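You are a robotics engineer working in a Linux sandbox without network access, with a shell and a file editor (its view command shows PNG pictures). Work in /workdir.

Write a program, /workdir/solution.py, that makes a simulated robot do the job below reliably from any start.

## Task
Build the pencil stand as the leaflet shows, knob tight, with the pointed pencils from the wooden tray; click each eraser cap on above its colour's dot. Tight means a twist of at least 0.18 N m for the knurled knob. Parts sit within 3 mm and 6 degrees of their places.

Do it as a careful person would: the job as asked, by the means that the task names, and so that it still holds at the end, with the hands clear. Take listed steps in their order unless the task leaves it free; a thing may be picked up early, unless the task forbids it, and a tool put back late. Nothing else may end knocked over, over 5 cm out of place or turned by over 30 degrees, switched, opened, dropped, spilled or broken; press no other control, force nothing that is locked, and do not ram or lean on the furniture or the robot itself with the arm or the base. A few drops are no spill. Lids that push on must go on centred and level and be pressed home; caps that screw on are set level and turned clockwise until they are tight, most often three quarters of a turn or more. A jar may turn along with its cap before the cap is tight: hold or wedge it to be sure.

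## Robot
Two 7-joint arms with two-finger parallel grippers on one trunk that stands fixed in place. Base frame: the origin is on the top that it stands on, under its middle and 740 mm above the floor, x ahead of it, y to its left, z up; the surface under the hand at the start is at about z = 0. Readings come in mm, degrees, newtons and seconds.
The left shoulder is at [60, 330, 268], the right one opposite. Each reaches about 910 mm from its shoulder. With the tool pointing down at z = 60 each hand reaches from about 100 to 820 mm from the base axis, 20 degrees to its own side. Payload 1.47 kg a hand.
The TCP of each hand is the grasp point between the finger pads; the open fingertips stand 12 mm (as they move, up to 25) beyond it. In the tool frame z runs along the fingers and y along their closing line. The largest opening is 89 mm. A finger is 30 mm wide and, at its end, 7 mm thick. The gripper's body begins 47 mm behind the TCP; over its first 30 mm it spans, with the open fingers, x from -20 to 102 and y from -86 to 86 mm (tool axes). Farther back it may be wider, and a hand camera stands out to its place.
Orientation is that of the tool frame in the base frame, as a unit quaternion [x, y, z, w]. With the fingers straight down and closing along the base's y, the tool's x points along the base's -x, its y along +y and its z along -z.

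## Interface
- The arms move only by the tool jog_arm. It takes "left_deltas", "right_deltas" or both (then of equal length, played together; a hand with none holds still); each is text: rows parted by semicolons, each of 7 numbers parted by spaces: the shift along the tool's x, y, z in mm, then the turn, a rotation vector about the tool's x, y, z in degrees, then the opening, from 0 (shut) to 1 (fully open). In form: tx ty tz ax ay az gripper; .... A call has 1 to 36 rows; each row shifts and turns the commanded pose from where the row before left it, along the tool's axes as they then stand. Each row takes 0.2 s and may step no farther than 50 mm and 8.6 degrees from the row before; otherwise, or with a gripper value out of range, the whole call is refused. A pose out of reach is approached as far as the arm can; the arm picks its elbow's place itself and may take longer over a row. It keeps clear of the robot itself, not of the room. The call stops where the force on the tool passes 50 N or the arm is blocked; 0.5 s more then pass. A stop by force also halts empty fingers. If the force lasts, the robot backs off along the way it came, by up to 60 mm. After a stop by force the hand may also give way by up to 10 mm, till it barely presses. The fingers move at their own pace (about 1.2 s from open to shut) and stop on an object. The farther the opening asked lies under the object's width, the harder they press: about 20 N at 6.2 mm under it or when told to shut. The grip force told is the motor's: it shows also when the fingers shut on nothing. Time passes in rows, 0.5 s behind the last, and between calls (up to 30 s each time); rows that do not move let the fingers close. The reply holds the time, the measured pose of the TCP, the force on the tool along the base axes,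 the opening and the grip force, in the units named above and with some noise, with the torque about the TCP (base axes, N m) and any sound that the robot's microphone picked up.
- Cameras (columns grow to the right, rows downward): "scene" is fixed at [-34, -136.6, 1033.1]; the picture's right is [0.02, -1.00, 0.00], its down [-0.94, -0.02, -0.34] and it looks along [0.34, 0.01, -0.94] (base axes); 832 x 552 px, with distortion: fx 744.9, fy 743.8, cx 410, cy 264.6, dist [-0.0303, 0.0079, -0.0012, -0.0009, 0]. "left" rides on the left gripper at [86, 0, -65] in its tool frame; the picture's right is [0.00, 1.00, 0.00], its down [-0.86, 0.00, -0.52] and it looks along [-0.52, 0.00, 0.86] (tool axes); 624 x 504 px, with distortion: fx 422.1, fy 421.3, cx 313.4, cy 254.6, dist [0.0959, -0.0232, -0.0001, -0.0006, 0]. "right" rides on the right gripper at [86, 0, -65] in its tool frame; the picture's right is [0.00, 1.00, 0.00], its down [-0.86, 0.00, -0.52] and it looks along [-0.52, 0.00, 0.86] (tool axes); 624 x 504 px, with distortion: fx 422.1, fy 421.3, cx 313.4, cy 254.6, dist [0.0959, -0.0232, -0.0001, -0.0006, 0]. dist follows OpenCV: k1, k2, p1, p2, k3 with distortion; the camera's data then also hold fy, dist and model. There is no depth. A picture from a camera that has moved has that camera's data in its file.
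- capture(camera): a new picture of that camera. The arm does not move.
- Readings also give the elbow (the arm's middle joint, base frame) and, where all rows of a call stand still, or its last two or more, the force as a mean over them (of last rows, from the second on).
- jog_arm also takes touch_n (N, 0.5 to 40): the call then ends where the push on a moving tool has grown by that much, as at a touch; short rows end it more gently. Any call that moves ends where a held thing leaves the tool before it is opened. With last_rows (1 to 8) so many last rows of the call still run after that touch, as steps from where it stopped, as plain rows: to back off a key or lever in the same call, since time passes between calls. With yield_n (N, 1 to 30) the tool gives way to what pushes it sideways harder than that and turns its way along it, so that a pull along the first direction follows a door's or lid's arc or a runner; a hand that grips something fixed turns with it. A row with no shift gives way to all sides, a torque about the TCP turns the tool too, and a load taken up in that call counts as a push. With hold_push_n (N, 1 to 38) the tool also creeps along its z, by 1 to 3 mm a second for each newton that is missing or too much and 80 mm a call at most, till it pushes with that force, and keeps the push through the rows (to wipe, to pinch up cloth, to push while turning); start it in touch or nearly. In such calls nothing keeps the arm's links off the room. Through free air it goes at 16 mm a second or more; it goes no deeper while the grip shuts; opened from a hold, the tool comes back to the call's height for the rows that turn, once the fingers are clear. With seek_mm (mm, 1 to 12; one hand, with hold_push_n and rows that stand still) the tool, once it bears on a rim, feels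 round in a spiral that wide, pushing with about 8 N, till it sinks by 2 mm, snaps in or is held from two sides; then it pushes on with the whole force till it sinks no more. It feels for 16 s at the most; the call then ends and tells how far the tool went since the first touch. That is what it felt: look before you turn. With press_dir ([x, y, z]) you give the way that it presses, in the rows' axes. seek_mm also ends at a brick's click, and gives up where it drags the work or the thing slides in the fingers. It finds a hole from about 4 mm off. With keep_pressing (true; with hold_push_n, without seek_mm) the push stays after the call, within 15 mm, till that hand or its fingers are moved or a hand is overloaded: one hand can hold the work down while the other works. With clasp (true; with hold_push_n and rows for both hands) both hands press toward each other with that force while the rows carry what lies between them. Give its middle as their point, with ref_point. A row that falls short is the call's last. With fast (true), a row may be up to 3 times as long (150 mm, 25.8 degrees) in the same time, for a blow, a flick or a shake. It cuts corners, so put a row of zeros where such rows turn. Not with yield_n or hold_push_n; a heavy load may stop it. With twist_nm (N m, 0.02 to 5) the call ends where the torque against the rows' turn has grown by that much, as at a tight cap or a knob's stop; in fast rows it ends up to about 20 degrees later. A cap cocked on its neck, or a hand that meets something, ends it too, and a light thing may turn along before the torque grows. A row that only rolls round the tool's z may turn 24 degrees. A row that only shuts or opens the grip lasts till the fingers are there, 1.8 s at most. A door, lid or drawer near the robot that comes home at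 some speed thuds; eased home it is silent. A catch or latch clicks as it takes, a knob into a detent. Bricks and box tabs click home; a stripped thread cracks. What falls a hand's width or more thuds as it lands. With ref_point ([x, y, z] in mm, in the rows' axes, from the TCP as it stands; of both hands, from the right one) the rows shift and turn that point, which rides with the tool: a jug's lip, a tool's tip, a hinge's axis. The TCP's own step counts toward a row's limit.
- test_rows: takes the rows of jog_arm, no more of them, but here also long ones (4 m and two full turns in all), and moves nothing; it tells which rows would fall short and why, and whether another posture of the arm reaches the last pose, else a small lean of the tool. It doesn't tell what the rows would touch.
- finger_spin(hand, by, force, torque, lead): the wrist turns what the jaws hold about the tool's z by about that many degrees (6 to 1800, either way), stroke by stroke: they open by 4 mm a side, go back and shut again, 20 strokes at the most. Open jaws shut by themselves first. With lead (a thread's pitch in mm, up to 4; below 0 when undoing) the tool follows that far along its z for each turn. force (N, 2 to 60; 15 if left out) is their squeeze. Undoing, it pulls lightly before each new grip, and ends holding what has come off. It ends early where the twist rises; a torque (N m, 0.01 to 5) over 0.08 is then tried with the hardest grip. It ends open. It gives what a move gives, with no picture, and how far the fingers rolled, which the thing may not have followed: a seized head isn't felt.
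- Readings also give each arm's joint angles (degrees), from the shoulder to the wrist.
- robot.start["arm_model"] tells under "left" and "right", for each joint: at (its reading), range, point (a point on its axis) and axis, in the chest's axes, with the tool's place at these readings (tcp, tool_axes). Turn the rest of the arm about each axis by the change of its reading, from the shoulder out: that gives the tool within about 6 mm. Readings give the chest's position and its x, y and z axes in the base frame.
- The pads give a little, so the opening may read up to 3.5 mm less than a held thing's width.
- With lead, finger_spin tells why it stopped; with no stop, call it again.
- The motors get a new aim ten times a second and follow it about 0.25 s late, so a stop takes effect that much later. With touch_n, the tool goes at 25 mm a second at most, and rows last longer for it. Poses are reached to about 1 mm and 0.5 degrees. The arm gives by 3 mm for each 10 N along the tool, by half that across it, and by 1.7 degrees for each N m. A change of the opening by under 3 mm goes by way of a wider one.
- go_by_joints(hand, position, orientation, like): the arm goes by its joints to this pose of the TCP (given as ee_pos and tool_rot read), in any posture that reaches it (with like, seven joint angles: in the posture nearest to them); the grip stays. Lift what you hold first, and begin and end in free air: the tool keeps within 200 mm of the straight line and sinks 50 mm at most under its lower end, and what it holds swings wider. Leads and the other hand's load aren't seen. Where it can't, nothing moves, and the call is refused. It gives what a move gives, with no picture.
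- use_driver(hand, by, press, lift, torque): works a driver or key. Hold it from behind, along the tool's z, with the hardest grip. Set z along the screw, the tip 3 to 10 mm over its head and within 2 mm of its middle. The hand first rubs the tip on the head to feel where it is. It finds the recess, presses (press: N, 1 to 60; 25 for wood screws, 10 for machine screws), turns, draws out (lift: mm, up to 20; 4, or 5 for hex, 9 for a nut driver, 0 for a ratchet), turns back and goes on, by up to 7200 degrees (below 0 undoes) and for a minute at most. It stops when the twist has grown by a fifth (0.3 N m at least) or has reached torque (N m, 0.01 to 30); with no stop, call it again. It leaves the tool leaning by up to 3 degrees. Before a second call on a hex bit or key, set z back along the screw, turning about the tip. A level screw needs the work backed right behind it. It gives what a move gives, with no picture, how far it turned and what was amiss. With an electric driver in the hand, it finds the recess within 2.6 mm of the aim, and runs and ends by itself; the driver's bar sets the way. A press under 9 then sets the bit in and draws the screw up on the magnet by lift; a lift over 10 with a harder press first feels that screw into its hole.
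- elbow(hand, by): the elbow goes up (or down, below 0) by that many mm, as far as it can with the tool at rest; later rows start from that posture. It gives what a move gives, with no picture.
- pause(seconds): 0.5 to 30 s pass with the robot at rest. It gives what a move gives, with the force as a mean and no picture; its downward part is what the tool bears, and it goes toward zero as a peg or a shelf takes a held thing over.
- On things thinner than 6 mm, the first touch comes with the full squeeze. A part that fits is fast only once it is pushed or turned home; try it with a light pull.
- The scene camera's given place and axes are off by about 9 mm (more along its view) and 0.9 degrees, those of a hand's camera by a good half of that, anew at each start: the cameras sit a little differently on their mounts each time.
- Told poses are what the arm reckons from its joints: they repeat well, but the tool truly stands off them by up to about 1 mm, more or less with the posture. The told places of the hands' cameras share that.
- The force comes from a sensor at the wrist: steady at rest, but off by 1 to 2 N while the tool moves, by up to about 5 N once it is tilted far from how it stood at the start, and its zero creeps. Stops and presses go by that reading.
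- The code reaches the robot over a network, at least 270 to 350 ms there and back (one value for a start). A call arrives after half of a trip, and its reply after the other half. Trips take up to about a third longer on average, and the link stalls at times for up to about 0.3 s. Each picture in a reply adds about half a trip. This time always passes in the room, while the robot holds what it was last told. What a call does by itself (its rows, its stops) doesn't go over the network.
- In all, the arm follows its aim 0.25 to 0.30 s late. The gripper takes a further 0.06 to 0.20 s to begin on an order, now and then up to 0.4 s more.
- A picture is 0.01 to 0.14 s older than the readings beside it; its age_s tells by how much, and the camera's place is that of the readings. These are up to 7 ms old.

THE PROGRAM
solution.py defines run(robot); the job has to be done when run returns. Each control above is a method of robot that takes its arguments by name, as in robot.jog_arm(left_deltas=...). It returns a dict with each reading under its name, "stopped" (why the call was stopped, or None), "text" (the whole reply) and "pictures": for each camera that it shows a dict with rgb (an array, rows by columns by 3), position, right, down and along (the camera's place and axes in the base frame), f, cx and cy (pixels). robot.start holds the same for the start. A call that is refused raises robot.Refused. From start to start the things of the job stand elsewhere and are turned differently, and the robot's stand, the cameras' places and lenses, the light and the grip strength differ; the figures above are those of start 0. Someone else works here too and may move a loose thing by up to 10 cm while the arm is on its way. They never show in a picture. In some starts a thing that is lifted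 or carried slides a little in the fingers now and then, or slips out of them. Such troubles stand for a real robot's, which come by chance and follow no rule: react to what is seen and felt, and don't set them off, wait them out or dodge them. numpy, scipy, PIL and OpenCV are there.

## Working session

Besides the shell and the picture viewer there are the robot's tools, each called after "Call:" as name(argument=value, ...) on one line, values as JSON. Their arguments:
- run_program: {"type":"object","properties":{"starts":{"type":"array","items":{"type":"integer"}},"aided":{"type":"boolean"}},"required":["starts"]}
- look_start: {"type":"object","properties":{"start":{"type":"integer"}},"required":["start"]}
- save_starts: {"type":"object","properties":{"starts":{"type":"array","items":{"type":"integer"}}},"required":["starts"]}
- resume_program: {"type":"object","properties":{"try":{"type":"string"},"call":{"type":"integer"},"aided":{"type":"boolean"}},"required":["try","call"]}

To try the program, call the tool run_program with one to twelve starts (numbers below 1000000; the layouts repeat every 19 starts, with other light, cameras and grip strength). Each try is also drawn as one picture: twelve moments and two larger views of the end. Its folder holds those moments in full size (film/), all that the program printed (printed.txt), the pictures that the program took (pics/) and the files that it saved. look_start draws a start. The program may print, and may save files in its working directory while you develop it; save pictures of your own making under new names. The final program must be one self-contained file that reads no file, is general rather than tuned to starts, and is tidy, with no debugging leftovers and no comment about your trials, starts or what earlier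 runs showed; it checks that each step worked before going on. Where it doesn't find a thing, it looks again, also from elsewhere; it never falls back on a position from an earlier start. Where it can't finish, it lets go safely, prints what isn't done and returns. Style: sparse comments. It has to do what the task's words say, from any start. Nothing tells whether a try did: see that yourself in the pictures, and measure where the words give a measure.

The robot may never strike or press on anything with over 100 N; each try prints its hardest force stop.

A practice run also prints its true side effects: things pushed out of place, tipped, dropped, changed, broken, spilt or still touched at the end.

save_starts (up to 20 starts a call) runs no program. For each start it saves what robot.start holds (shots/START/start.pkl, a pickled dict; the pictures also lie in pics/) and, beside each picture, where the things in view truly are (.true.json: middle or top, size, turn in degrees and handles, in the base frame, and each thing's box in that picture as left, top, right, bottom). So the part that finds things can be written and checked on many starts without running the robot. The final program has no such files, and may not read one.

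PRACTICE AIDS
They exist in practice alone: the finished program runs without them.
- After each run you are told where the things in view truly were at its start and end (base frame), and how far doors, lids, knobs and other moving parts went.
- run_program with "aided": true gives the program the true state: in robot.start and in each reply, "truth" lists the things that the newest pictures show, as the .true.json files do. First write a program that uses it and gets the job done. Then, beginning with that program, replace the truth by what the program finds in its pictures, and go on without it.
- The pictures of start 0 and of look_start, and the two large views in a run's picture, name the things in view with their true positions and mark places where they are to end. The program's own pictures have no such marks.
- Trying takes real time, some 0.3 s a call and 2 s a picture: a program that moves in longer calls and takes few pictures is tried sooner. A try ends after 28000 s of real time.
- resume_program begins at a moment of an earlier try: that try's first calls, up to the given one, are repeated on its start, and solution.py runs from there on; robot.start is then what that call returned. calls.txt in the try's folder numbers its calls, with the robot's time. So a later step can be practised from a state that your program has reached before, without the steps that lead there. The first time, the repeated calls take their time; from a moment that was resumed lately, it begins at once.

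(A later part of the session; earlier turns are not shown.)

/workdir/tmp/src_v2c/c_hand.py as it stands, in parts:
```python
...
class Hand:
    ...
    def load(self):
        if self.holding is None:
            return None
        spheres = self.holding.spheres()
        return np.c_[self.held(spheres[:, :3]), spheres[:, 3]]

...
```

Call:
run_program(starts=[19053,19054,19055,19056,19057,19058,19059,19060,19062,19064,19068,19086])

```text
start 19053: the program ran to its end; ended at 1381 s after 662 calls; force stops 0; side effects: none; picture: runs/057_start19053/film.png
truly, at the start (base frame, mm): socket disc middle [285.0, 270.0, 14.0], turned -90.0 degrees; guide disc middle [191.0, 441.0, 13.0], turned -30.0 degrees; top collar middle [468.0, 502.0, 10.0], turned 107.0 degrees; pointed pencil middle [355.0, -53.0, 35.0], turned 159.0 degrees; pointed pencil middle [345.0, -83.0, 35.0], turned -21.0 degrees; pointed pencil middle [322.0, -143.0, 35.0], turned 159.0 degrees; pointed pencil middle [309.0, -172.0, 35.0], turned 159.0 degrees; pointed pencil middle [288.0, -233.0, 34.0], turned -21.0 degrees; pointed pencil middle [273.0, -261.0, 35.0], turned 159.0 degrees; knurled knob middle [381.0, 440.0, 13.0], turned -80.0 degrees; small sign middle [642.0, 427.0, 20.0], turned 100.0 degrees; eraser cap middle [458.0, 136.0, 13.0], turned 28.0 degrees; eraser cap middle [485.0, 173.0, 13.0], turned -60.0 degrees; eraser cap middle [212.0, 157.0, 13.0], turned -164.0 degrees; eraser cap middle [433.0, 241.0, 13.0], turned -95.0 degrees; eraser cap middle [425.0, 193.0, 13.0], turned 55.0 degrees
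truly, at the end (base frame, mm): socket disc middle [320.0, 105.0, 28.0], turned -150.0 degrees; guide disc middle [320.0, 105.0, 81.0], turned -150.0 degrees; top collar middle [320.0, 105.0, 104.0], turned 32.0 degrees; pointed pencil middle [358.0, 128.0, 113.0], turned -136.0 degrees; pointed pencil middle [319.0, 150.0, 113.0], turned -106.0 degrees; pointed pencil middle [358.0, 81.0, 113.0], turned 90.0 degrees; pointed pencil middle [281.0, 126.0, 113.0], turned 90.0 degrees; pointed pencil middle [319.0, 59.0, 113.0], turned 91.0 degrees; pointed pencil middle [282.0, 84.0, 113.0], turned 78.0 degrees; knurled knob middle [320.0, 105.0, 126.0], turned -168.0 degrees; small sign middle [320.0, 105.0, 150.0], turned 90.0 degrees; eraser cap middle [319.0, 58.0, 210.0], turned 92.0 degrees; eraser cap middle [358.0, 80.0, 210.0], turned 90.0 degrees; eraser cap middle [359.0, 129.0, 210.0], turned 91.0 degrees; eraser cap middle [319.0, 150.0, 210.0], turned -89.0 degrees; eraser cap middle [279.0, 125.0, 210.0], turned 91.0 degrees
The pencil stand is built.

start 19054: the program ran to its end; ended at 3728 s after 1890 calls; force stops 0; side effects: pg tip1 was pushed out of place; picture: runs/057_start19054/film.png
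truly, at the start (base frame, mm): socket disc middle [307.0, -42.0, 14.0], turned -90.0 degrees; brass spacer middle [414.0, -54.0, 13.0], turned 155.0 degrees; top collar middle [659.0, 58.0, 10.0], turned 155.0 degrees; pointed pencil middle [282.0, -362.0, 35.0], turned -171.0 degrees; pointed pencil middle [289.0, -394.0, 35.0], turned 9.0 degrees; pointed pencil middle [299.0, -457.0, 35.0], turned -171.0 degrees; pointed pencil middle [303.0, -489.0, 35.0], turned -171.0 degrees; pointed pencil middle [315.0, -551.0, 34.0], turned 9.0 degrees; pointed pencil middle [316.0, -584.0, 35.0], turned -171.0 degrees; knurled knob middle [461.0, 203.0, 13.0], turned -84.0 degrees; small sign middle [339.0, 128.0, 20.0], turned 71.0 degrees; eraser cap middle [551.0, 29.0, 13.0], turned 17.0 degrees; eraser cap middle [399.0, 79.0, 13.0], turned 35.0 degrees; eraser cap middle [513.0, -298.0, 13.0], turned 45.0 degrees; eraser cap middle [543.0, 174.0, 13.0], turned -87.0 degrees; eraser cap middle [445.0, -254.0, 13.0], turned 95.0 degrees
truly, at the end (base frame, mm): socket disc middle [320.0, -195.0, 28.0], turned -90.0 degrees; guide disc middle [320.0, -195.0, 81.0], turned -90.0 degrees; top collar middle [321.0, -195.0, 104.0], turned -48.0 degrees; pointed pencil middle [358.0, -218.0, 113.0], turned 119.0 degrees; pointed pencil middle [359.0, -172.0, 113.0], turned 135.0 degrees; pointed pencil middle [321.0, -150.0, 113.0], turned -75.0 degrees; pointed pencil middle [281.0, -172.0, 113.0], turned -61.0 degrees; pointed pencil middle [281.0, -217.0, 113.0], turned -150.0 degrees; pointed pencil middle [319.0, -237.0, 113.0], turned 136.0 degrees; knurled knob middle [320.0, -195.0, 126.0], turned -133.0 degrees; small sign middle [320.0, -195.0, 150.0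], turned 90.0 degrees; eraser cap middle [326.0, 15.0, 36.0], turned -26.0 degrees; eraser cap middle [357.0, -219.0, 210.0], turned 91.0 degrees; eraser cap middle [360.0, -172.0, 210.0], turned 90.0 degrees; eraser cap middle [322.0, -149.0, 210.0], turned 92.0 degrees; eraser cap middle [281.0, -172.0, 210.0], turned -90.0 degrees
Trouble: the red cap wasn't found within reach.
Trouble: the red cap wasn't found within reach.
Not done: red cap.

start 19055: the program ran to its end; ended at 1382 s after 662 calls; force stops 0; side effects: none; picture: runs/057_start19055/film.png
truly, at the start (base frame, mm): socket disc middle [232.0, 107.0, 14.0], turned -90.0 degrees; brass spacer middle [364.0, 326.0, 13.0], turned 95.0 degrees; guide disc middle [101.0, 201.0, 13.0], turned -90.0 degrees; top collar middle [137.0, 63.0, 10.0], turned -168.0 degrees; pointed pencil middle [344.0, -177.0, 35.0], turned 177.0 degrees; pointed pencil middle [344.0, -209.0, 35.0], turned -3.0 degrees; pointed pencil middle [340.0, -273.0, 35.0], turned 177.0 degrees; pointed pencil middle [338.0, -304.0, 35.0], turned 177.0 degrees; pointed pencil middle [337.0, -368.0, 34.0], turned -3.0 degrees; pointed pencil middle [331.0, -400.0, 35.0], turned 177.0 degrees; knurled knob middle [336.0, 166.0, 13.0], turned -7.0 degrees; small sign middle [535.0, 197.0, 20.0], turned 77.0 degrees; eraser cap middle [20.0, 181.0, 13.0], turned 131.0 degrees; eraser cap middle [365.0, 232.0, 13.0], turned -38.0 degrees; eraser cap middle [424.0, -20.0, 13.0], turned 153.0 degrees; eraser cap middle [444.0, -69.0, 13.0], turned 144.0 degrees
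truly, at the end (base frame, mm): socket disc middle [270.0, -45.0, 28.0], turned -91.0 degrees; guide disc middle [270.0, -45.0, 81.0], turned -91.0 degrees; top collar middle [270.0, -45.0, 104.0], turned 176.0 degrees; pointed pencil middle [308.0, -24.0, 113.0], turned -135.0 degrees; pointed pencil middle [307.0, -68.0, 113.0], turned -166.0 degrees; pointed pencil middle [272.0, 0.0, 113.0], turned -136.0 degrees; pointed pencil middle [232.0, -22.0, 113.0], turned -90.0 degrees; pointed pencil middle [231.0, -68.0, 113.0], turned 18.0 degrees; pointed pencil middle [270.0, -88.0, 113.0], turned 123.0 degrees; knurled knob middle [270.0, -45.0, 126.0], turned -35.0 degrees; small sign middle [270.0, -45.0, 150.0], turned 90.0 degrees; eraser cap middle [270.0, -88.0, 210.0], turned -89.0 degrees; eraser cap middle [305.0, -68.0, 210.0], turned -90.0 degrees; eraser cap middle [307.0, -25.0, 210.0], turned -91.0 degrees; eraser cap middle [273.0, 1.0, 210.0], turned -89.0 degrees; eraser cap middle [233.0, -20.0, 210.0], turned 90.0 degrees
The pencil stand is built.

start 19056: the program ran to its end; ended at 1399 s after 678 calls; force stops 0; side effects: none; picture: runs/057_start19056/film.png
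truly, at the start (base frame, mm): socket disc middle [290.0, 159.0, 14.0], turned -3.0 degrees; brass spacer middle [535.0, 395.0, 13.0], turned 163.0 degrees; guide disc middle [281.0, 317.0, 13.0], turned -90.0 degrees; top collar middle [406.0, 208.0, 10.0], turned 20.0 degrees; pointed pencil middle [354.0, -188.0, 35.0], turned 171.0 degrees; pointed pencil middle [351.0, -220.0, 35.0], turned -9.0 degrees; pointed pencil middle [340.0, -283.0, 35.0], turned 171.0 degrees; pointed pencil middle [334.0, -314.0, 35.0], turned 171.0 degrees; pointed pencil middle [326.0, -378.0, 34.0], turned -9.0 degrees; pointed pencil middle [317.0, -409.0, 35.0], turned 171.0 degrees; knurled knob middle [413.0, 144.0, 13.0], turned -99.0 degrees; small sign middle [375.0, 364.0, 20.0], turned -2.0 degrees; eraser cap middle [178.0, 289.0, 13.0], turned 116.0 degrees; eraser cap middle [444.0, 332.0, 13.0], turned -69.0 degrees; eraser cap middle [436.0, 17.0, 13.0], turned 171.0 degrees; eraser cap middle [561.0, 313.0, 13.0], turned 144.0 degrees
truly, at the end (base frame, mm): socket disc middle [320.0, 5.0, 28.0], turned 30.0 degrees; guide disc middle [320.0, 5.0, 81.0], turned -90.0 degrees; top collar middle [320.0, 5.0, 104.0], turned 5.0 degrees; pointed pencil middle [319.0, 48.0, 113.0], turned -120.0 degrees; pointed pencil middle [357.0, 26.0, 113.0], turned 90.0 degrees; pointed pencil middle [357.0, -15.0, 113.0], turned 164.0 degrees; pointed pencil middle [283.0, 26.0, 113.0], turned 104.0 degrees; pointed pencil middle [322.0, -39.0, 113.0], turned 120.0 degrees; pointed pencil middle [281.0, -17.0, 113.0], turned 15.0 degrees; knurled knob middle [320.0, 5.0, 126.0], turned -122.0 degrees; small sign middle [320.0, 5.0, 150.0], turned -90.0 degrees; eraser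 cap middle [324.0, -39.0, 210.0], turned 90.0 degrees; eraser cap middle [356.0, -13.0, 210.0], turned -90.0 degrees; eraser cap middle [356.0, 25.0, 210.0], turned 91.0 degrees; eraser cap middle [319.0, 48.0, 210.0], turned 91.0 degrees; eraser cap middle [284.0, 25.0, 210.0], turned -90.0 degrees
The pencil stand is built.

start 19057: the program ran to its end; ended at 1309 s after 642 calls; force stops 0; side effects: none; picture: runs/057_start19057/film.png
truly, at the start (base frame, mm): socket disc middle [285.0, 70.0, 14.0], turned -90.0 degrees; brass spacer middle [513.0, 287.0, 13.0], turned 114.0 degrees; guide disc middle [285.0, 210.0, 13.0], turned -90.0 degrees; top collar middle [482.0, -28.0, 10.0], turned -11.0 degrees; pointed pencil middle [325.0, -241.0, 35.0], turned 168.0 degrees; pointed pencil middle [320.0, -272.0, 35.0], turned -12.0 degrees; pointed pencil middle [306.0, -335.0, 35.0], turned 168.0 degrees; pointed pencil middle [298.0, -366.0, 35.0], turned 168.0 degrees; pointed pencil middle [286.0, -429.0, 34.0], turned -12.0 degrees; pointed pencil middle [275.0, -459.0, 35.0], turned 168.0 degrees; knurled knob middle [394.0, 180.0, 13.0], turned 48.0 degrees; small sign middle [119.0, 205.0, 20.0], turned -41.0 degrees; eraser cap middle [528.0, 176.0, 13.0], turned 4.0 degrees; eraser cap middle [479.0, 80.0, 23.0], turned 52.0 degrees; eraser cap middle [388.0, 272.0, 13.0], turned 38.0 degrees; eraser cap middle [365.0, 24.0, 13.0], turned 30.0 degrees
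truly, at the end (base frame, mm): socket disc middle [320.0, -95.0, 28.0], turned -90.0 degrees; guide disc middle [320.0, -95.0, 81.0], turned -90.0 degrees; top collar middle [320.0, -95.0, 104.0], turned -25.0 degrees; pointed pencil middle [283.0, -116.0, 113.0], turned -29.0 degrees; pointed pencil middle [318.0, -139.0, 113.0], turned 119.0 degrees; pointed pencil middle [358.0, -115.0, 113.0], turned 150.0 degrees; pointed pencil middle [282.0, -72.0, 113.0], turned -60.0 degrees; pointed pencil middle [321.0, -51.0, 113.0], turned -75.0 degrees; pointed pencil middle [356.0, -72.0, 113.0], turned 165.0 degrees; knurled knob middle [320.0, -95.0, 126.0], turned 11.0 degrees; small sign middle [320.0, -95.0, 150.0], turned -90.0 degrees; eraser cap middle [316.0, -138.0, 210.0], turned -91.0 degrees; eraser cap middle [358.0, -114.0, 210.0], turned 89.0 degrees; eraser cap middle [354.0, -71.0, 210.0], turned -89.0 degrees; eraser cap middle [323.0, -51.0, 210.0], turned 90.0 degrees; eraser cap middle [283.0, -71.0, 210.0], turned 89.0 degrees
The pencil stand is built.

start 19058: the program ran to its end; ended at 1284 s after 609 calls; force stops 0; side effects: none; picture: runs/057_start19058/film.png
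truly, at the start (base frame, mm): socket disc middle [199.0, -188.0, 14.0], turned -85.0 degrees; brass spacer middle [268.0, -38.0, 13.0], turned 79.0 degrees; guide disc middle [39.0, -147.0, 13.0], turned 23.0 degrees; top collar middle [429.0, -321.0, 10.0], turned 108.0 degrees; pointed pencil middle [288.0, -534.0, 35.0], turned 160.0 degrees; pointed pencil middle [280.0, -565.0, 35.0], turned -20.0 degrees; pointed pencil middle [258.0, -625.0, 35.0], turned 160.0 degrees; pointed pencil middle [246.0, -655.0, 35.0], turned 160.0 degrees; pointed pencil middle [227.0, -716.0, 34.0], turned -20.0 degrees; pointed pencil middle [212.0, -745.0, 35.0], turned 160.0 degrees; knurled knob middle [364.0, 62.0, 13.0], turned 65.0 degrees; small sign middle [320.0, -44.0, 20.0], turned 57.0 degrees; eraser cap middle [543.0, -145.0, 13.0], turned -70.0 degrees; eraser cap middle [552.0, -91.0, 13.0], turned 89.0 degrees; eraser cap middle [384.0, -242.0, 13.0], turned 93.0 degrees; eraser cap middle [483.0, 64.0, 13.0], turned 98.0 degrees
truly, at the end (base frame, mm): socket disc middle [270.0, -345.0, 28.0], turned -150.0 degrees; guide disc middle [270.0, -345.0, 81.0], turned -30.0 degrees; top collar middle [270.0, -345.0, 104.0], turned 93.0 degrees; pointed pencil middle [231.0, -321.0, 113.0], turned -75.0 degrees; pointed pencil middle [233.0, -367.0, 113.0], turned 76.0 degrees; pointed pencil middle [271.0, -300.0, 113.0], turned -75.0 degrees; pointed pencil middle [307.0, -324.0, 113.0], turned -90.0 degrees; pointed pencil middle [307.0, -368.0, 113.0], turned 164.0 degrees; pointed pencil middle [269.0, -390.0, 113.0], turned 118.0 degrees; knurled knob middle [270.0, -345.0, 126.0], turned -8.0 degrees; small sign middle [270.0, -345.0, 150.0], turned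 -90.0 degrees; eraser cap middle [268.0, -393.0, 210.0], turned 90.0 degrees; eraser cap middle [306.0, -368.0, 210.0], turned 91.0 degrees; eraser cap middle [306.0, -326.0, 210.0], turned 91.0 degrees; eraser cap middle [272.0, -300.0, 210.0], turned 90.0 degrees; eraser cap middle [231.0, -318.0, 210.0], turned 89.0 degrees
The pencil stand is built.

start 19059: the program ran to its end; ended at 1392 s after 704 calls; force stops 0; side effects: none; picture: runs/057_start19059/film.png
truly, at the start (base frame, mm): socket disc middle [285.0, 270.0, 14.0], turned -90.0 degrees; brass spacer middle [454.0, -17.0, 13.0], turned -111.0 degrees; guide disc middle [323.0, 418.0, 13.0], turned -166.0 degrees; top collar middle [594.0, 411.0, 10.0], turned -92.0 degrees; pointed pencil middle [267.0, -32.0, 35.0], turned 169.0 degrees; pointed pencil middle [263.0, -64.0, 35.0], turned -11.0 degrees; pointed pencil middle [250.0, -126.0, 35.0], turned 169.0 degrees; pointed pencil middle [242.0, -158.0, 35.0], turned 169.0 degrees; pointed pencil middle [232.0, -221.0, 34.0], turned -11.0 degrees; pointed pencil middle [222.0, -251.0, 35.0], turned 169.0 degrees; knurled knob middle [397.0, -21.0, 13.0], turned 92.0 degrees; eraser cap middle [422.0, 168.0, 13.0], turned 79.0 degrees; eraser cap middle [507.0, 397.0, 13.0], turned -58.0 degrees; eraser cap middle [481.0, 167.0, 13.0], turned -174.0 degrees; eraser cap middle [101.0, 424.0, 13.0], turned 102.0 degrees; eraser cap middle [377.0, 279.0, 13.0], turned 106.0 degrees
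truly, at the end (base frame, mm): socket disc middle [320.0, 106.0, 28.0], turned -30.0 degrees; guide disc middle [320.0, 105.0, 81.0], turned 151.0 degrees; top collar middle [320.0, 105.0, 104.0], turned -152.0 degrees; pointed pencil middle [319.0, 62.0, 113.0], turned 134.0 degrees; pointed pencil middle [360.0, 84.0, 113.0], turned 134.0 degrees; pointed pencil middle [281.0, 128.0, 113.0], turned 136.0 degrees; pointed pencil middle [318.0, 151.0, 113.0], turned 14.0 degrees; pointed pencil middle [359.0, 126.0, 113.0], turned 172.0 degrees; pointed pencil middle [282.0, 84.0, 113.0], turned 75.0 degrees; knurled knob middle [320.0, 105.0, 126.0], turned 78.0 degrees; small sign middle [320.0, 105.0, 150.0], turned -90.0 degrees; eraser cap middle [318.0, 64.0, 210.0], turned 92.0 degrees; eraser cap middle [362.0, 84.0, 210.0], turned -69.0 degrees; eraser cap middle [359.0, 123.0, 210.0], turned -91.0 degrees; eraser cap middle [317.0, 152.0, 210.0], turned -90.0 degrees; eraser cap middle [279.0, 129.0, 210.0], turned 91.0 degrees
The pencil stand is built.

start 19060: the program ran to its end; ended at 1282 s after 621 calls; force stops 0; side effects: none; picture: runs/057_start19060/film.png
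truly, at the start (base frame, mm): socket disc middle [292.0, 376.0, 14.0], turned 177.0 degrees; brass spacer middle [284.0, 282.0, 13.0], turned 16.0 degrees; guide disc middle [71.0, 459.0, 13.0], turned 108.0 degrees; top collar middle [507.0, 497.0, 10.0], turned 122.0 degrees; pointed pencil middle [346.0, -29.0, 35.0], turned 164.0 degrees; pointed pencil middle [340.0, -60.0, 35.0], turned -16.0 degrees; pointed pencil middle [321.0, -121.0, 35.0], turned 164.0 degrees; pointed pencil middle [311.0, -152.0, 35.0], turned 164.0 degrees; pointed pencil middle [295.0, -214.0, 34.0], turned -16.0 degrees; knurled knob middle [583.0, 420.0, 13.0], turned 160.0 degrees; small sign middle [247.0, 520.0, 20.0], turned 103.0 degrees; eraser cap middle [314.0, 511.0, 13.0], turned 56.0 degrees; eraser cap middle [456.0, 325.0, 13.0], turned 49.0 degrees; eraser cap middle [383.0, 395.0, 13.0], turned -109.0 degrees; eraser cap middle [527.0, 453.0, 13.0], turned -83.0 degrees; eraser cap middle [452.0, 227.0, 13.0], turned -139.0 degrees
truly, at the end (base frame, mm): socket disc middle [270.0, 155.0, 28.0], turned 150.0 degrees; guide disc middle [270.0, 155.0, 81.0], turned -30.0 degrees; top collar middle [270.0, 155.0, 104.0], turned 107.0 degrees; pointed pencil middle [271.0, 110.0, 113.0], turned 60.0 degrees; pointed pencil middle [233.0, 131.0, 113.0], turned 119.0 degrees; pointed pencil middle [270.0, 201.0, 113.0], turned 149.0 degrees; pointed pencil middle [310.0, 178.0, 113.0], turned 149.0 degrees; pointed pencil middle [233.0, 175.0, 113.0], turned 104.0 degrees; pointed pencil middle [308.0, 135.0, 113.0], turned 105.0 degrees; knurled knob middle [270.0, 155.0, 126.0], turned 7.0 degrees; small sign middle [270.0, 155.0, 150.0], turned -90.0 degrees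; eraser cap middle [273.0, 109.0, 210.0], turned 88.0 degrees; eraser cap middle [309.0, 136.0, 210.0], turned 90.0 degrees; eraser cap middle [312.0, 178.0, 210.0], turned -92.0 degrees; eraser cap middle [271.0, 203.0, 210.0], turned -89.0 degrees; eraser cap middle [235.0, 174.0, 210.0], turned 91.0 degrees
The pencil stand is built.

start 19062: the program ran to its end; ended at 1499 s after 709 calls; force stops 0; side effects: none; picture: runs/057_start19062/film.png
truly, at the start (base frame, mm): socket disc middle [147.0, 143.0, 14.0], turned 82.0 degrees; brass spacer middle [265.0, 115.0, 13.0], turned -177.0 degrees; guide disc middle [182.0, 369.0, 13.0], turned 179.0 degrees; top collar middle [568.0, 385.0, 10.0], turned 119.0 degrees; pointed pencil middle [213.0, -168.0, 35.0], turned -150.0 degrees; pointed pencil middle [231.0, -195.0, 35.0], turned 30.0 degrees; pointed pencil middle [262.0, -251.0, 35.0], turned -150.0 degrees; pointed pencil middle [277.0, -279.0, 35.0], turned -150.0 degrees; pointed pencil middle [311.0, -333.0, 34.0], turned 30.0 degrees; pointed pencil middle [323.0, -363.0, 35.0], turned -150.0 degrees; knurled knob middle [421.0, 165.0, 13.0], turned -10.0 degrees; small sign middle [287.0, 315.0, 20.0], turned 146.0 degrees; eraser cap middle [461.0, -130.0, 13.0], turned -139.0 degrees; eraser cap middle [543.0, 262.0, 13.0], turned 47.0 degrees; eraser cap middle [517.0, -146.0, 13.0], turned 23.0 degrees; eraser cap middle [505.0, 3.0, 13.0], turned -134.0 degrees
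truly, at the end (base frame, mm): socket disc middle [320.0, 5.0, 28.0], turned 90.0 degrees; guide disc middle [320.0, 5.0, 81.0], turned 90.0 degrees; top collar middle [320.0, 4.0, 104.0], turned 74.0 degrees; pointed pencil middle [283.0, 26.0, 113.0], turned 88.0 degrees; pointed pencil middle [322.0, -39.0, 113.0], turned 119.0 degrees; pointed pencil middle [281.0, -19.0, 113.0], turned 74.0 degrees; pointed pencil middle [358.0, -15.0, 113.0], turned 164.0 degrees; pointed pencil middle [319.0, 50.0, 113.0], turned 0.0 degrees; pointed pencil middle [359.0, 27.0, 113.0], turned 179.0 degrees; knurled knob middle [320.0, 5.0, 126.0], turned -71.0 degrees; small sign middle [320.0, 5.0, 150.0], turned 90.0 degrees; eraser cap middle [325.0, -39.0, 210.0], turned -90.0 degrees; eraser cap middle [357.0, -14.0, 210.0], turned 90.0 degrees; eraser cap middle [361.0, 27.0, 210.0], turned 90.0 degrees; eraser cap middle [319.0, 50.0, 210.0], turned -90.0 degrees; eraser cap middle [285.0, 25.0, 210.0], turned 91.0 degrees
The pencil stand is built.

start 19064: the program ran to its end; ended at 1795 s after 831 calls; force stops 0; side effects: none; picture: runs/057_start19064/film.png
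truly, at the start (base frame, mm): socket disc middle [123.0, -194.0, 14.0], turned 87.0 degrees; brass spacer middle [408.0, -491.0, 13.0], turned -102.0 degrees; guide disc middle [286.0, 0.0, 13.0], turned 6.0 degrees; top collar middle [202.0, -344.0, 10.0], turned 104.0 degrees; pointed pencil middle [177.0, -449.0, 35.0], turned -166.0 degrees; pointed pencil middle [187.0, -479.0, 35.0], turned 14.0 degrees; pointed pencil middle [202.0, -542.0, 35.0], turned -166.0 degrees; pointed pencil middle [208.0, -573.0, 35.0], turned -166.0 degrees; pointed pencil middle [226.0, -635.0, 34.0], turned 14.0 degrees; pointed pencil middle [229.0, -667.0, 35.0], turned -166.0 degrees; knurled knob middle [396.0, 52.0, 13.0], turned 33.0 degrees; small sign middle [473.0, 146.0, 20.0], turned 148.0 degrees; eraser cap middle [504.0, -408.0, 13.0], turned -84.0 degrees; eraser cap middle [332.0, -186.0, 13.0], turned -162.0 degrees; eraser cap middle [261.0, -144.0, 13.0], turned 177.0 degrees; eraser cap middle [143.0, -25.0, 13.0], turned 94.0 degrees
truly, at the end (base frame, mm): socket disc middle [320.0, -295.0, 28.0], turned -150.0 degrees; guide disc middle [320.0, -295.0, 81.0], turned -30.0 degrees; top collar middle [320.0, -295.0, 104.0], turned 120.0 degrees; pointed pencil middle [177.0, -449.0, 35.0], turned -166.0 degrees; pointed pencil middle [187.0, -479.0, 35.0], turned 14.0 degrees; pointed pencil middle [202.0, -542.0, 35.0], turned -166.0 degrees; pointed pencil middle [208.0, -573.0, 35.0], turned -166.0 degrees; pointed pencil middle [226.0, -635.0, 34.0], turned 14.0 degrees; pointed pencil middle [229.0, -667.0, 35.0], turned -166.0 degrees; knurled knob middle [323.0, 7.0, 12.0], turned 50.0 degrees; small sign middle [473.0, 146.0, 20.0], turned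 148.0 degrees; eraser cap middle [504.0, -408.0, 13.0], turned -84.0 degrees; eraser cap middle [332.0, -186.0, 13.0], turned -162.0 degrees; eraser cap middle [261.0, -144.0, 13.0], turned 177.0 degrees; eraser cap middle [143.0, -25.0, 13.0], turned 94.0 degrees; eraser cap middle [406.0, -85.0, 13.0], turned -60.0 degrees
Trouble: the knob wasn't found within reach.
Trouble: the knob couldn't be gripped.
Not done: knob, finding the holes, sign, pencil 1, pencil 2, pencil 3, pencil 4, pencil 5, pencil 6, red cap, orange cap, green cap, blue cap, purple cap, pink cap.

start 19068: the program ran to its end; ended at 1292 s after 611 calls; force stops 0; side effects: none; picture: runs/057_start19068/film.png
truly, at the start (base frame, mm): socket disc middle [217.0, 369.0, 14.0], turned -9.0 degrees; brass spacer middle [466.0, 614.0, 13.0], turned 3.0 degrees; guide disc middle [62.0, 539.0, 13.0], turned -82.0 degrees; top collar middle [595.0, 447.0, 10.0], turned 132.0 degrees; pointed pencil middle [335.0, 46.0, 35.0], turned 170.0 degrees; pointed pencil middle [331.0, 14.0, 35.0], turned -10.0 degrees; pointed pencil middle [319.0, -49.0, 35.0], turned 170.0 degrees; pointed pencil middle [312.0, -80.0, 35.0], turned 170.0 degrees; pointed pencil middle [303.0, -143.0, 34.0], turned -10.0 degrees; pointed pencil middle [293.0, -174.0, 35.0], turned 170.0 degrees; knurled knob middle [551.0, 533.0, 13.0], turned 98.0 degrees; small sign middle [408.0, 172.0, 20.0], turned 170.0 degrees; eraser cap middle [490.0, 414.0, 13.0], turned 79.0 degrees; eraser cap middle [466.0, 547.0, 13.0], turned -173.0 degrees; eraser cap middle [307.0, 452.0, 13.0], turned 56.0 degrees; eraser cap middle [143.0, 215.0, 13.0], turned 131.0 degrees
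truly, at the end (base frame, mm): socket disc middle [270.0, 205.0, 28.0], turned -91.0 degrees; brass spacer middle [270.0, 204.0, 55.0], turned -57.0 degrees; guide disc middle [270.0, 205.0, 81.0], turned 149.0 degrees; top collar middle [270.0, 205.0, 104.0], turned 42.0 degrees; pointed pencil middle [271.0, 247.0, 113.0], turned 150.0 degrees; pointed pencil middle [310.0, 227.0, 113.0], turned 149.0 degrees; pointed pencil middle [231.0, 228.0, 113.0], turned 134.0 degrees; pointed pencil middle [269.0, 162.0, 113.0], turned 134.0 degrees; pointed pencil middle [307.0, 184.0, 113.0], turned 151.0 degrees; pointed pencil middle [231.0, 185.0, 113.0], turned 118.0 degrees; knurled knob middle [270.0, 205.0, 126.0], turned 23.0 degrees; small sign middle [270.0, 205.0, 150.0], turned -90.0 degrees; eraser cap middle [268.0, 163.0, 210.0], turned -88.0 degrees; eraser cap middle [305.0, 186.0, 210.0], turned 92.0 degrees; eraser cap middle [312.0, 227.0, 210.0], turned 90.0 degrees; eraser cap middle [271.0, 245.0, 210.0], turned -88.0 degrees
The pencil stand is built.

start 19086: the program ran to its end; ended at 1320 s after 640 calls; force stops 0; side effects: none; picture: runs/057_start19086/film.png
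truly, at the start (base frame, mm): socket disc middle [290.0, 61.0, 14.0], turned -89.0 degrees; brass spacer middle [482.0, -96.0, 13.0], turned 153.0 degrees; guide disc middle [110.0, 144.0, 13.0], turned -82.0 degrees; top collar middle [564.0, 222.0, 10.0], turned 84.0 degrees; pointed pencil middle [266.0, -294.0, 35.0], turned -161.0 degrees; pointed pencil middle [279.0, -324.0, 35.0], turned 19.0 degrees; pointed pencil middle [299.0, -384.0, 35.0], turned -161.0 degrees; pointed pencil middle [308.0, -415.0, 35.0], turned -161.0 degrees; pointed pencil middle [331.0, -475.0, 34.0], turned 19.0 degrees; pointed pencil middle [338.0, -506.0, 35.0], turned -161.0 degrees; knurled knob middle [355.0, 170.0, 13.0], turned 102.0 degrees; small sign middle [560.0, 328.0, 20.0], turned 102.0 degrees; eraser cap middle [429.0, -158.0, 13.0], turned 116.0 degrees; eraser cap middle [285.0, 156.0, 13.0], turned -168.0 degrees; eraser cap middle [546.0, 146.0, 13.0], turned -75.0 degrees; eraser cap middle [360.0, -221.0, 13.0], turned 170.0 degrees
truly, at the end (base frame, mm): socket disc middle [320.0, -95.0, 28.0], turned -93.0 degrees; brass spacer middle [320.0, -95.0, 55.0], turned 153.0 degrees; guide disc middle [320.0, -95.0, 81.0], turned -30.0 degrees; top collar middle [320.0, -96.0, 104.0], turned 39.0 degrees; pointed pencil middle [284.0, -119.0, 113.0], turned -27.0 degrees; pointed pencil middle [323.0, -139.0, 113.0], turned 120.0 degrees; pointed pencil middle [281.0, -75.0, 113.0], turned -60.0 degrees; pointed pencil middle [318.0, -52.0, 113.0], turned -71.0 degrees; pointed pencil middle [359.0, -115.0, 113.0], turned 152.0 degrees; pointed pencil middle [358.0, -71.0, 113.0], turned -134.0 degrees; knurled knob middle [320.0, -95.0, 126.0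], turned 49.0 degrees; small sign middle [320.0, -95.0, 150.0], turned 91.0 degrees; eraser cap middle [329.0, -140.0, 210.0], turned 90.0 degrees; eraser cap middle [360.0, -111.0, 210.0], turned 92.0 degrees; eraser cap middle [315.0, -52.0, 210.0], turned -90.0 degrees; eraser cap middle [279.0, -79.0, 210.0], turned -90.0 degrees
The pencil stand is built.
```

```bash
cd /workdir; d=runs/057_start19064; head -c 600 $d/calls.txt; echo; wc -l $d/calls.txt; ls $d/pics | grep png | wc -l; ls $d/pics | head -4; grep -n "thud\|left the tool" $d/calls.txt | head; grep -n "thud\|left the tool" runs/057_start19054/calls.txt | head
```

```text
1 3.6 s go_by_joints
2 5.5 s go_by_joints
3 6.8 s pause
4 7.1 s capture
5 10.0 s go_by_joints
6 11.3 s pause
7 11.6 s capture
8 15.2 s go_by_joints
9 18.1 s go_by_joints
10 20.2 s go_by_joints
11 23.3 s go_by_joints
12 24.6 s pause
13 24.9 s capture
14 26.9 s go_by_joints
15 29.6 s go_by_joints
16 30.9 s pause
17 31.2 s capture
18 33.9 s go_by_joints
19 36.4 s go_by_joints
20 37.7 s pause
21 38.0 s capture
22 42.4 s go_by_joints
23 43.7 s pause
24 44.0 s capture
25 47.9 s go_by_joints
26 50.2 s go_by_joints
27 51.5 s pause
28 51.8 s capture
29 53.3 s go_by_joints
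30 55.0 s go_by_joints
31 56.4
831 runs/057_start19064/calls.txt
171
000_left.json
000_left.png
000_right.json
000_right.png
```

View /workdir/runs/057_start19054/film.png

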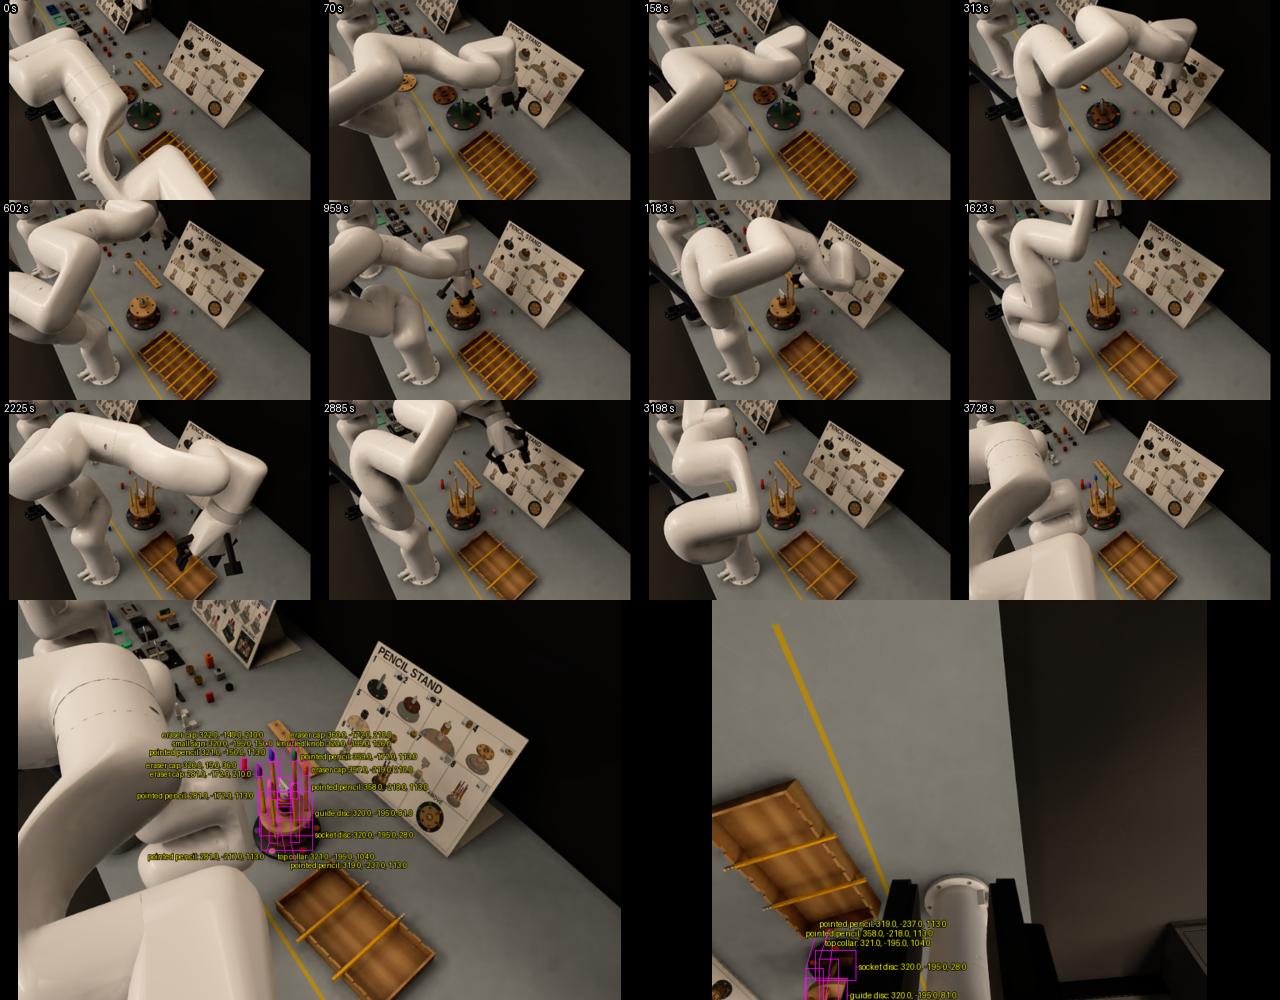

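```bash
cd /workdir && cat > tmp/pics.py <<'E'
import sys,glob,cv2,os,json,numpy as np
d='/workdir/runs/'+sys.argv[1]; fs=sorted(glob.glob(d+'/pics/*.png'),key=lambda f:int(os.path.basename(f).split('_')[0]))
cols=int(sys.argv[2]); sel=[]
for a in sys.argv[3:]:
    r=[int(x) for x in a.split(':')]; sel+=list(range(*r)) if len(r)>1 else r
w=1872//cols; h=w*504//624; ims=[]
for n in sel:
    for f in fs:
        if int(os.path.basename(f).split('_')[0])==n:
            a=cv2.resize((255*(cv2.imread(f)/255.)**0.8).astype(np.uint8),(w,h),interpolation=cv2.INTER_AREA); cv2.putText(a,os.path.basename(f)[:-4],(3,14),0,0.5,(0,255,255),1); ims.append(a)
while len(ims)%cols: ims.append(ims[0]*0)
cv2.imwrite('/workdir/tmp/a.png',np.vstack([np.hstack(ims[k:k+cols]) for k in range(0,len(ims),cols)]))
E
cat > tmp/pl.py <<'E'
import sys,glob,os,json,numpy as np
d='/workdir/runs/'+sys.argv[1]; caps=[l.split() for l in open(d+'/calls.txt') if 'capture' in l]
fs=sorted(glob.glob(d+'/pics/*.json'),key=lambda f:int(os.path.basename(f).split('_')[0]))
out=[]
for f in fs:
    n=int(os.path.basename(f).split('_')[0])
    if int(sys.argv[2])<=n<int(sys.argv[3]) and n:
        j=json.load(open(f)); p=np.array(j['position']); a=np.array(j['along']); t=p+a*(13-p[2])/min(a[2],-.05)
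        out.append(f"{n}{os.path.basename(f).split('_')[1][0]}@{caps[n-1][0]}:({t[0]:.0f},{t[1]:.0f})z{p[2]:.0f}")
print(' '.join(out))
E
ls runs/057_start19054/pics | tail -3; python3 tmp/pl.py 057_start19054 15 175
```

```text
992_left.png
997_right.json
997_right.png
17r@69:(315,-515)z422 22r@96:(166,-6)z444 26r@117:(483,-23)z444 30r@150:(500,-10)z452 35r@178:(319,-210)z204 40r@207:(324,-206)z253 45r@230:(333,-198)z157 49r@244:(323,-199)z277 52r@257:(316,-202)z187 63l@304:(320,-194)z214 67l@318:(320,-195)z262 72l@341:(319,-194)z207 75l@359:(318,-194)z287 79l@388:(319,-195)z198 88r@435:(295,-474)z392 93r@460:(307,-41)z202 99r@497:(241,-109)z105 106r@546:(241,-109)z104 111r@576:(109,-405)z197 120r@630:(123,-393)z185 125r@659:(414,-51)z155 129r@686:(412,-54)z162 136r@712:(412,-55)z161 144r@737:(294,-8)z423 147r@746:(530,-134)z157 159l@797:(534,-128)z137 166l@828:(533,-131)z137
```

```bash
cd /workdir && sed -i 's/@{caps\[n-1\]\[0\]}//' tmp/pl.py && ls runs/057_start19054/pics | grep png | wc -l; grep -c capture runs/057_start19054/calls.txt; python3 tmp/pl.py 057_start19054 175 1000; grep -n finger_spin runs/057_start19054/calls.txt
```

```text
419
416
182r:(322,5)z158 188r:(343,-37)z197 195r:(343,-37)z196 200r:(-1171,-1060)z139 208r:(-1060,-994)z128 213r:(179,138)z201 217r:(178,137)z159 223r:(178,136)z160 227r:(270,-224)z252 234r:(276,-221)z241 244l:(656,63)z152 248l:(662,62)z149 259l:(656,62)z152 262l:(531,164)z450 266l:(572,121)z422 269l:(489,102)z422 272l:(749,35)z116 275l:(750,35)z195 279l:(768,19)z120 284l:(794,-23)z95 288l:(769,19)z119 293l:(533,164)z450 298l:(751,30)z122 301l:(750,30)z199 306l:(800,-22)z97 311l:(767,20)z118 316l:(795,-23)z96 323l:(532,165)z451 326l:(574,120)z422 329l:(489,103)z421 333l:(228,-185)z450 336l:(158,31)z422 344r:(315,-515)z422 347r:(360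,-427)z422 352r:(199,89)z444 356r:(266,-396)z423 359r:(302,-557)z451 363r:(394,-524)z158 366r:(394,-526)z185 370r:(458,-26)z452 374r:(500,-10)z451 377r:(533,-37)z423 387l:(747,33)z154 394l:(745,32)z200 400l:(803,-21)z98 406l:(796,-18)z94 422r:(322,6)z158 426r:(321,11)z150 432r:(321,10)z149 436r:(277,-219)z242 444r:(282,-216)z231 449r:(459,204)z155 453r:(463,207)z150 459r:(463,208)z149 463r:(276,-220)z241 477r:(342,-136)z253 480r:(306,-168)z305 483r:(292,-202)z305 487r:(334,128)z166 492r:(338,124)z163 498r:(338,125)z161 501r:(320,-262)z269 509r:(321,-269)z281 513r:(290,-397)z286 517r:(257,-397)z116 524r:(259,-398)z116 529r:(254,-68)z403 542r:(271,-84)z349 546r:(281,-366)z286 552r:(250,-366)z117 558r:(251,-366)z116 562r:(285,-88)z403 582r:(296,-110)z349 586r:(303,-460)z286 591r:(267,-461)z118 597r:(270,-461)z116 602r:(358,-293)z404 613r:(351,-271)z348 618r:(318,-578)z286 622r:(348,-576)z220 628r:(350,-577)z218 633r:(-355,439)z284 643r:(-225,310)z232 648r:(305,-482)z286 652r:(270,-493)z118 658r:(272,-492)z117 662r:(355,-300)z403 672r:(346,-278)z349 678r:(317,-546)z286 682r:(323,-549)z220 689r:(325,-549)z219 693r:(-167,-474)z301 706r:(-68,-418)z247 708r:(-68,-418)z247 714r:(551,28)z145 718r:(550,33)z149 731r:(500,-10)z451 735r:(546,54)z145 740r:(540,47)z132 746r:(541,47)z130 754r:(498,-115)z423 757r:(501,-16)z139 760r:(500,-32)z330 764r:(499,-32)z329 767r:(501,-32)z330 770r:(481,-25)z444 773r:(500,-16)z139 776r:(501,-32)z329 779r:(500,-33)z329 782r:(501,-32)z330 785r:(481,-23)z444 788r:(498,-10)z451 791r:(419,-69)z451 795r:(385,255)z138 798r:(385,262)z164 801r:(458,-24)z452 805r:(484,30)z423 808r:(419,-17)z423 811r:(381,256)z138 815r:(379,268)z163 820r:(370,269)z148 826r:(369,267)z144 836r:(315,11)z139 839r:(317,4)z164 842r:(273,182)z423 845r:(365,68)z452 848r:(230,188)z452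 853r:(360,-427)z422 857r:(280,-147)z452 860r:(457,-25)z452 864r:(206,-451)z451 871l:(480,468)z451 875l:(71,19)z422 878l:(531,165)z451 885r:(302,-557)z451 888r:(460,-471)z452 891r:(360,-472)z452 894r:(233,-126)z444 902l:(575,163)z450 906l:(240,112)z451 912r:(62,-645)z423 915r:(61,-725)z423 918r:(366,-750)z444 923l:(552,491)z443 930r:(330,9)z139 934r:(319,17)z164 937r:(272,185)z423 940r:(364,68)z452 943r:(381,109)z452 947r:(360,-425)z423 952r:(280,-149)z452 956r:(207,-451)z451 962l:(542,266)z422 965l:(279,123)z443 971r:(303,-556)z451 974r:(462,-472)z452 981l:(577,164)z450 984l:(194,-87)z443 988l:(240,111)z451 992l:(601,330)z450 997r:(409,-532)z444
418:418 893.3 s finger_spin
420:420 959.0 s finger_spin
422:422 986.3 s finger_spin
```

```bash
cd /workdir && python3 tmp/pics.py 057_start19054 6 93 125 129 136 144 147 159 166 182 188 195 200 244 248 259 262 272 279 422 426 432 436 714 718 731 735 740 746 754 757 795 815 820 826 836 839
```

```text
(no output)
```

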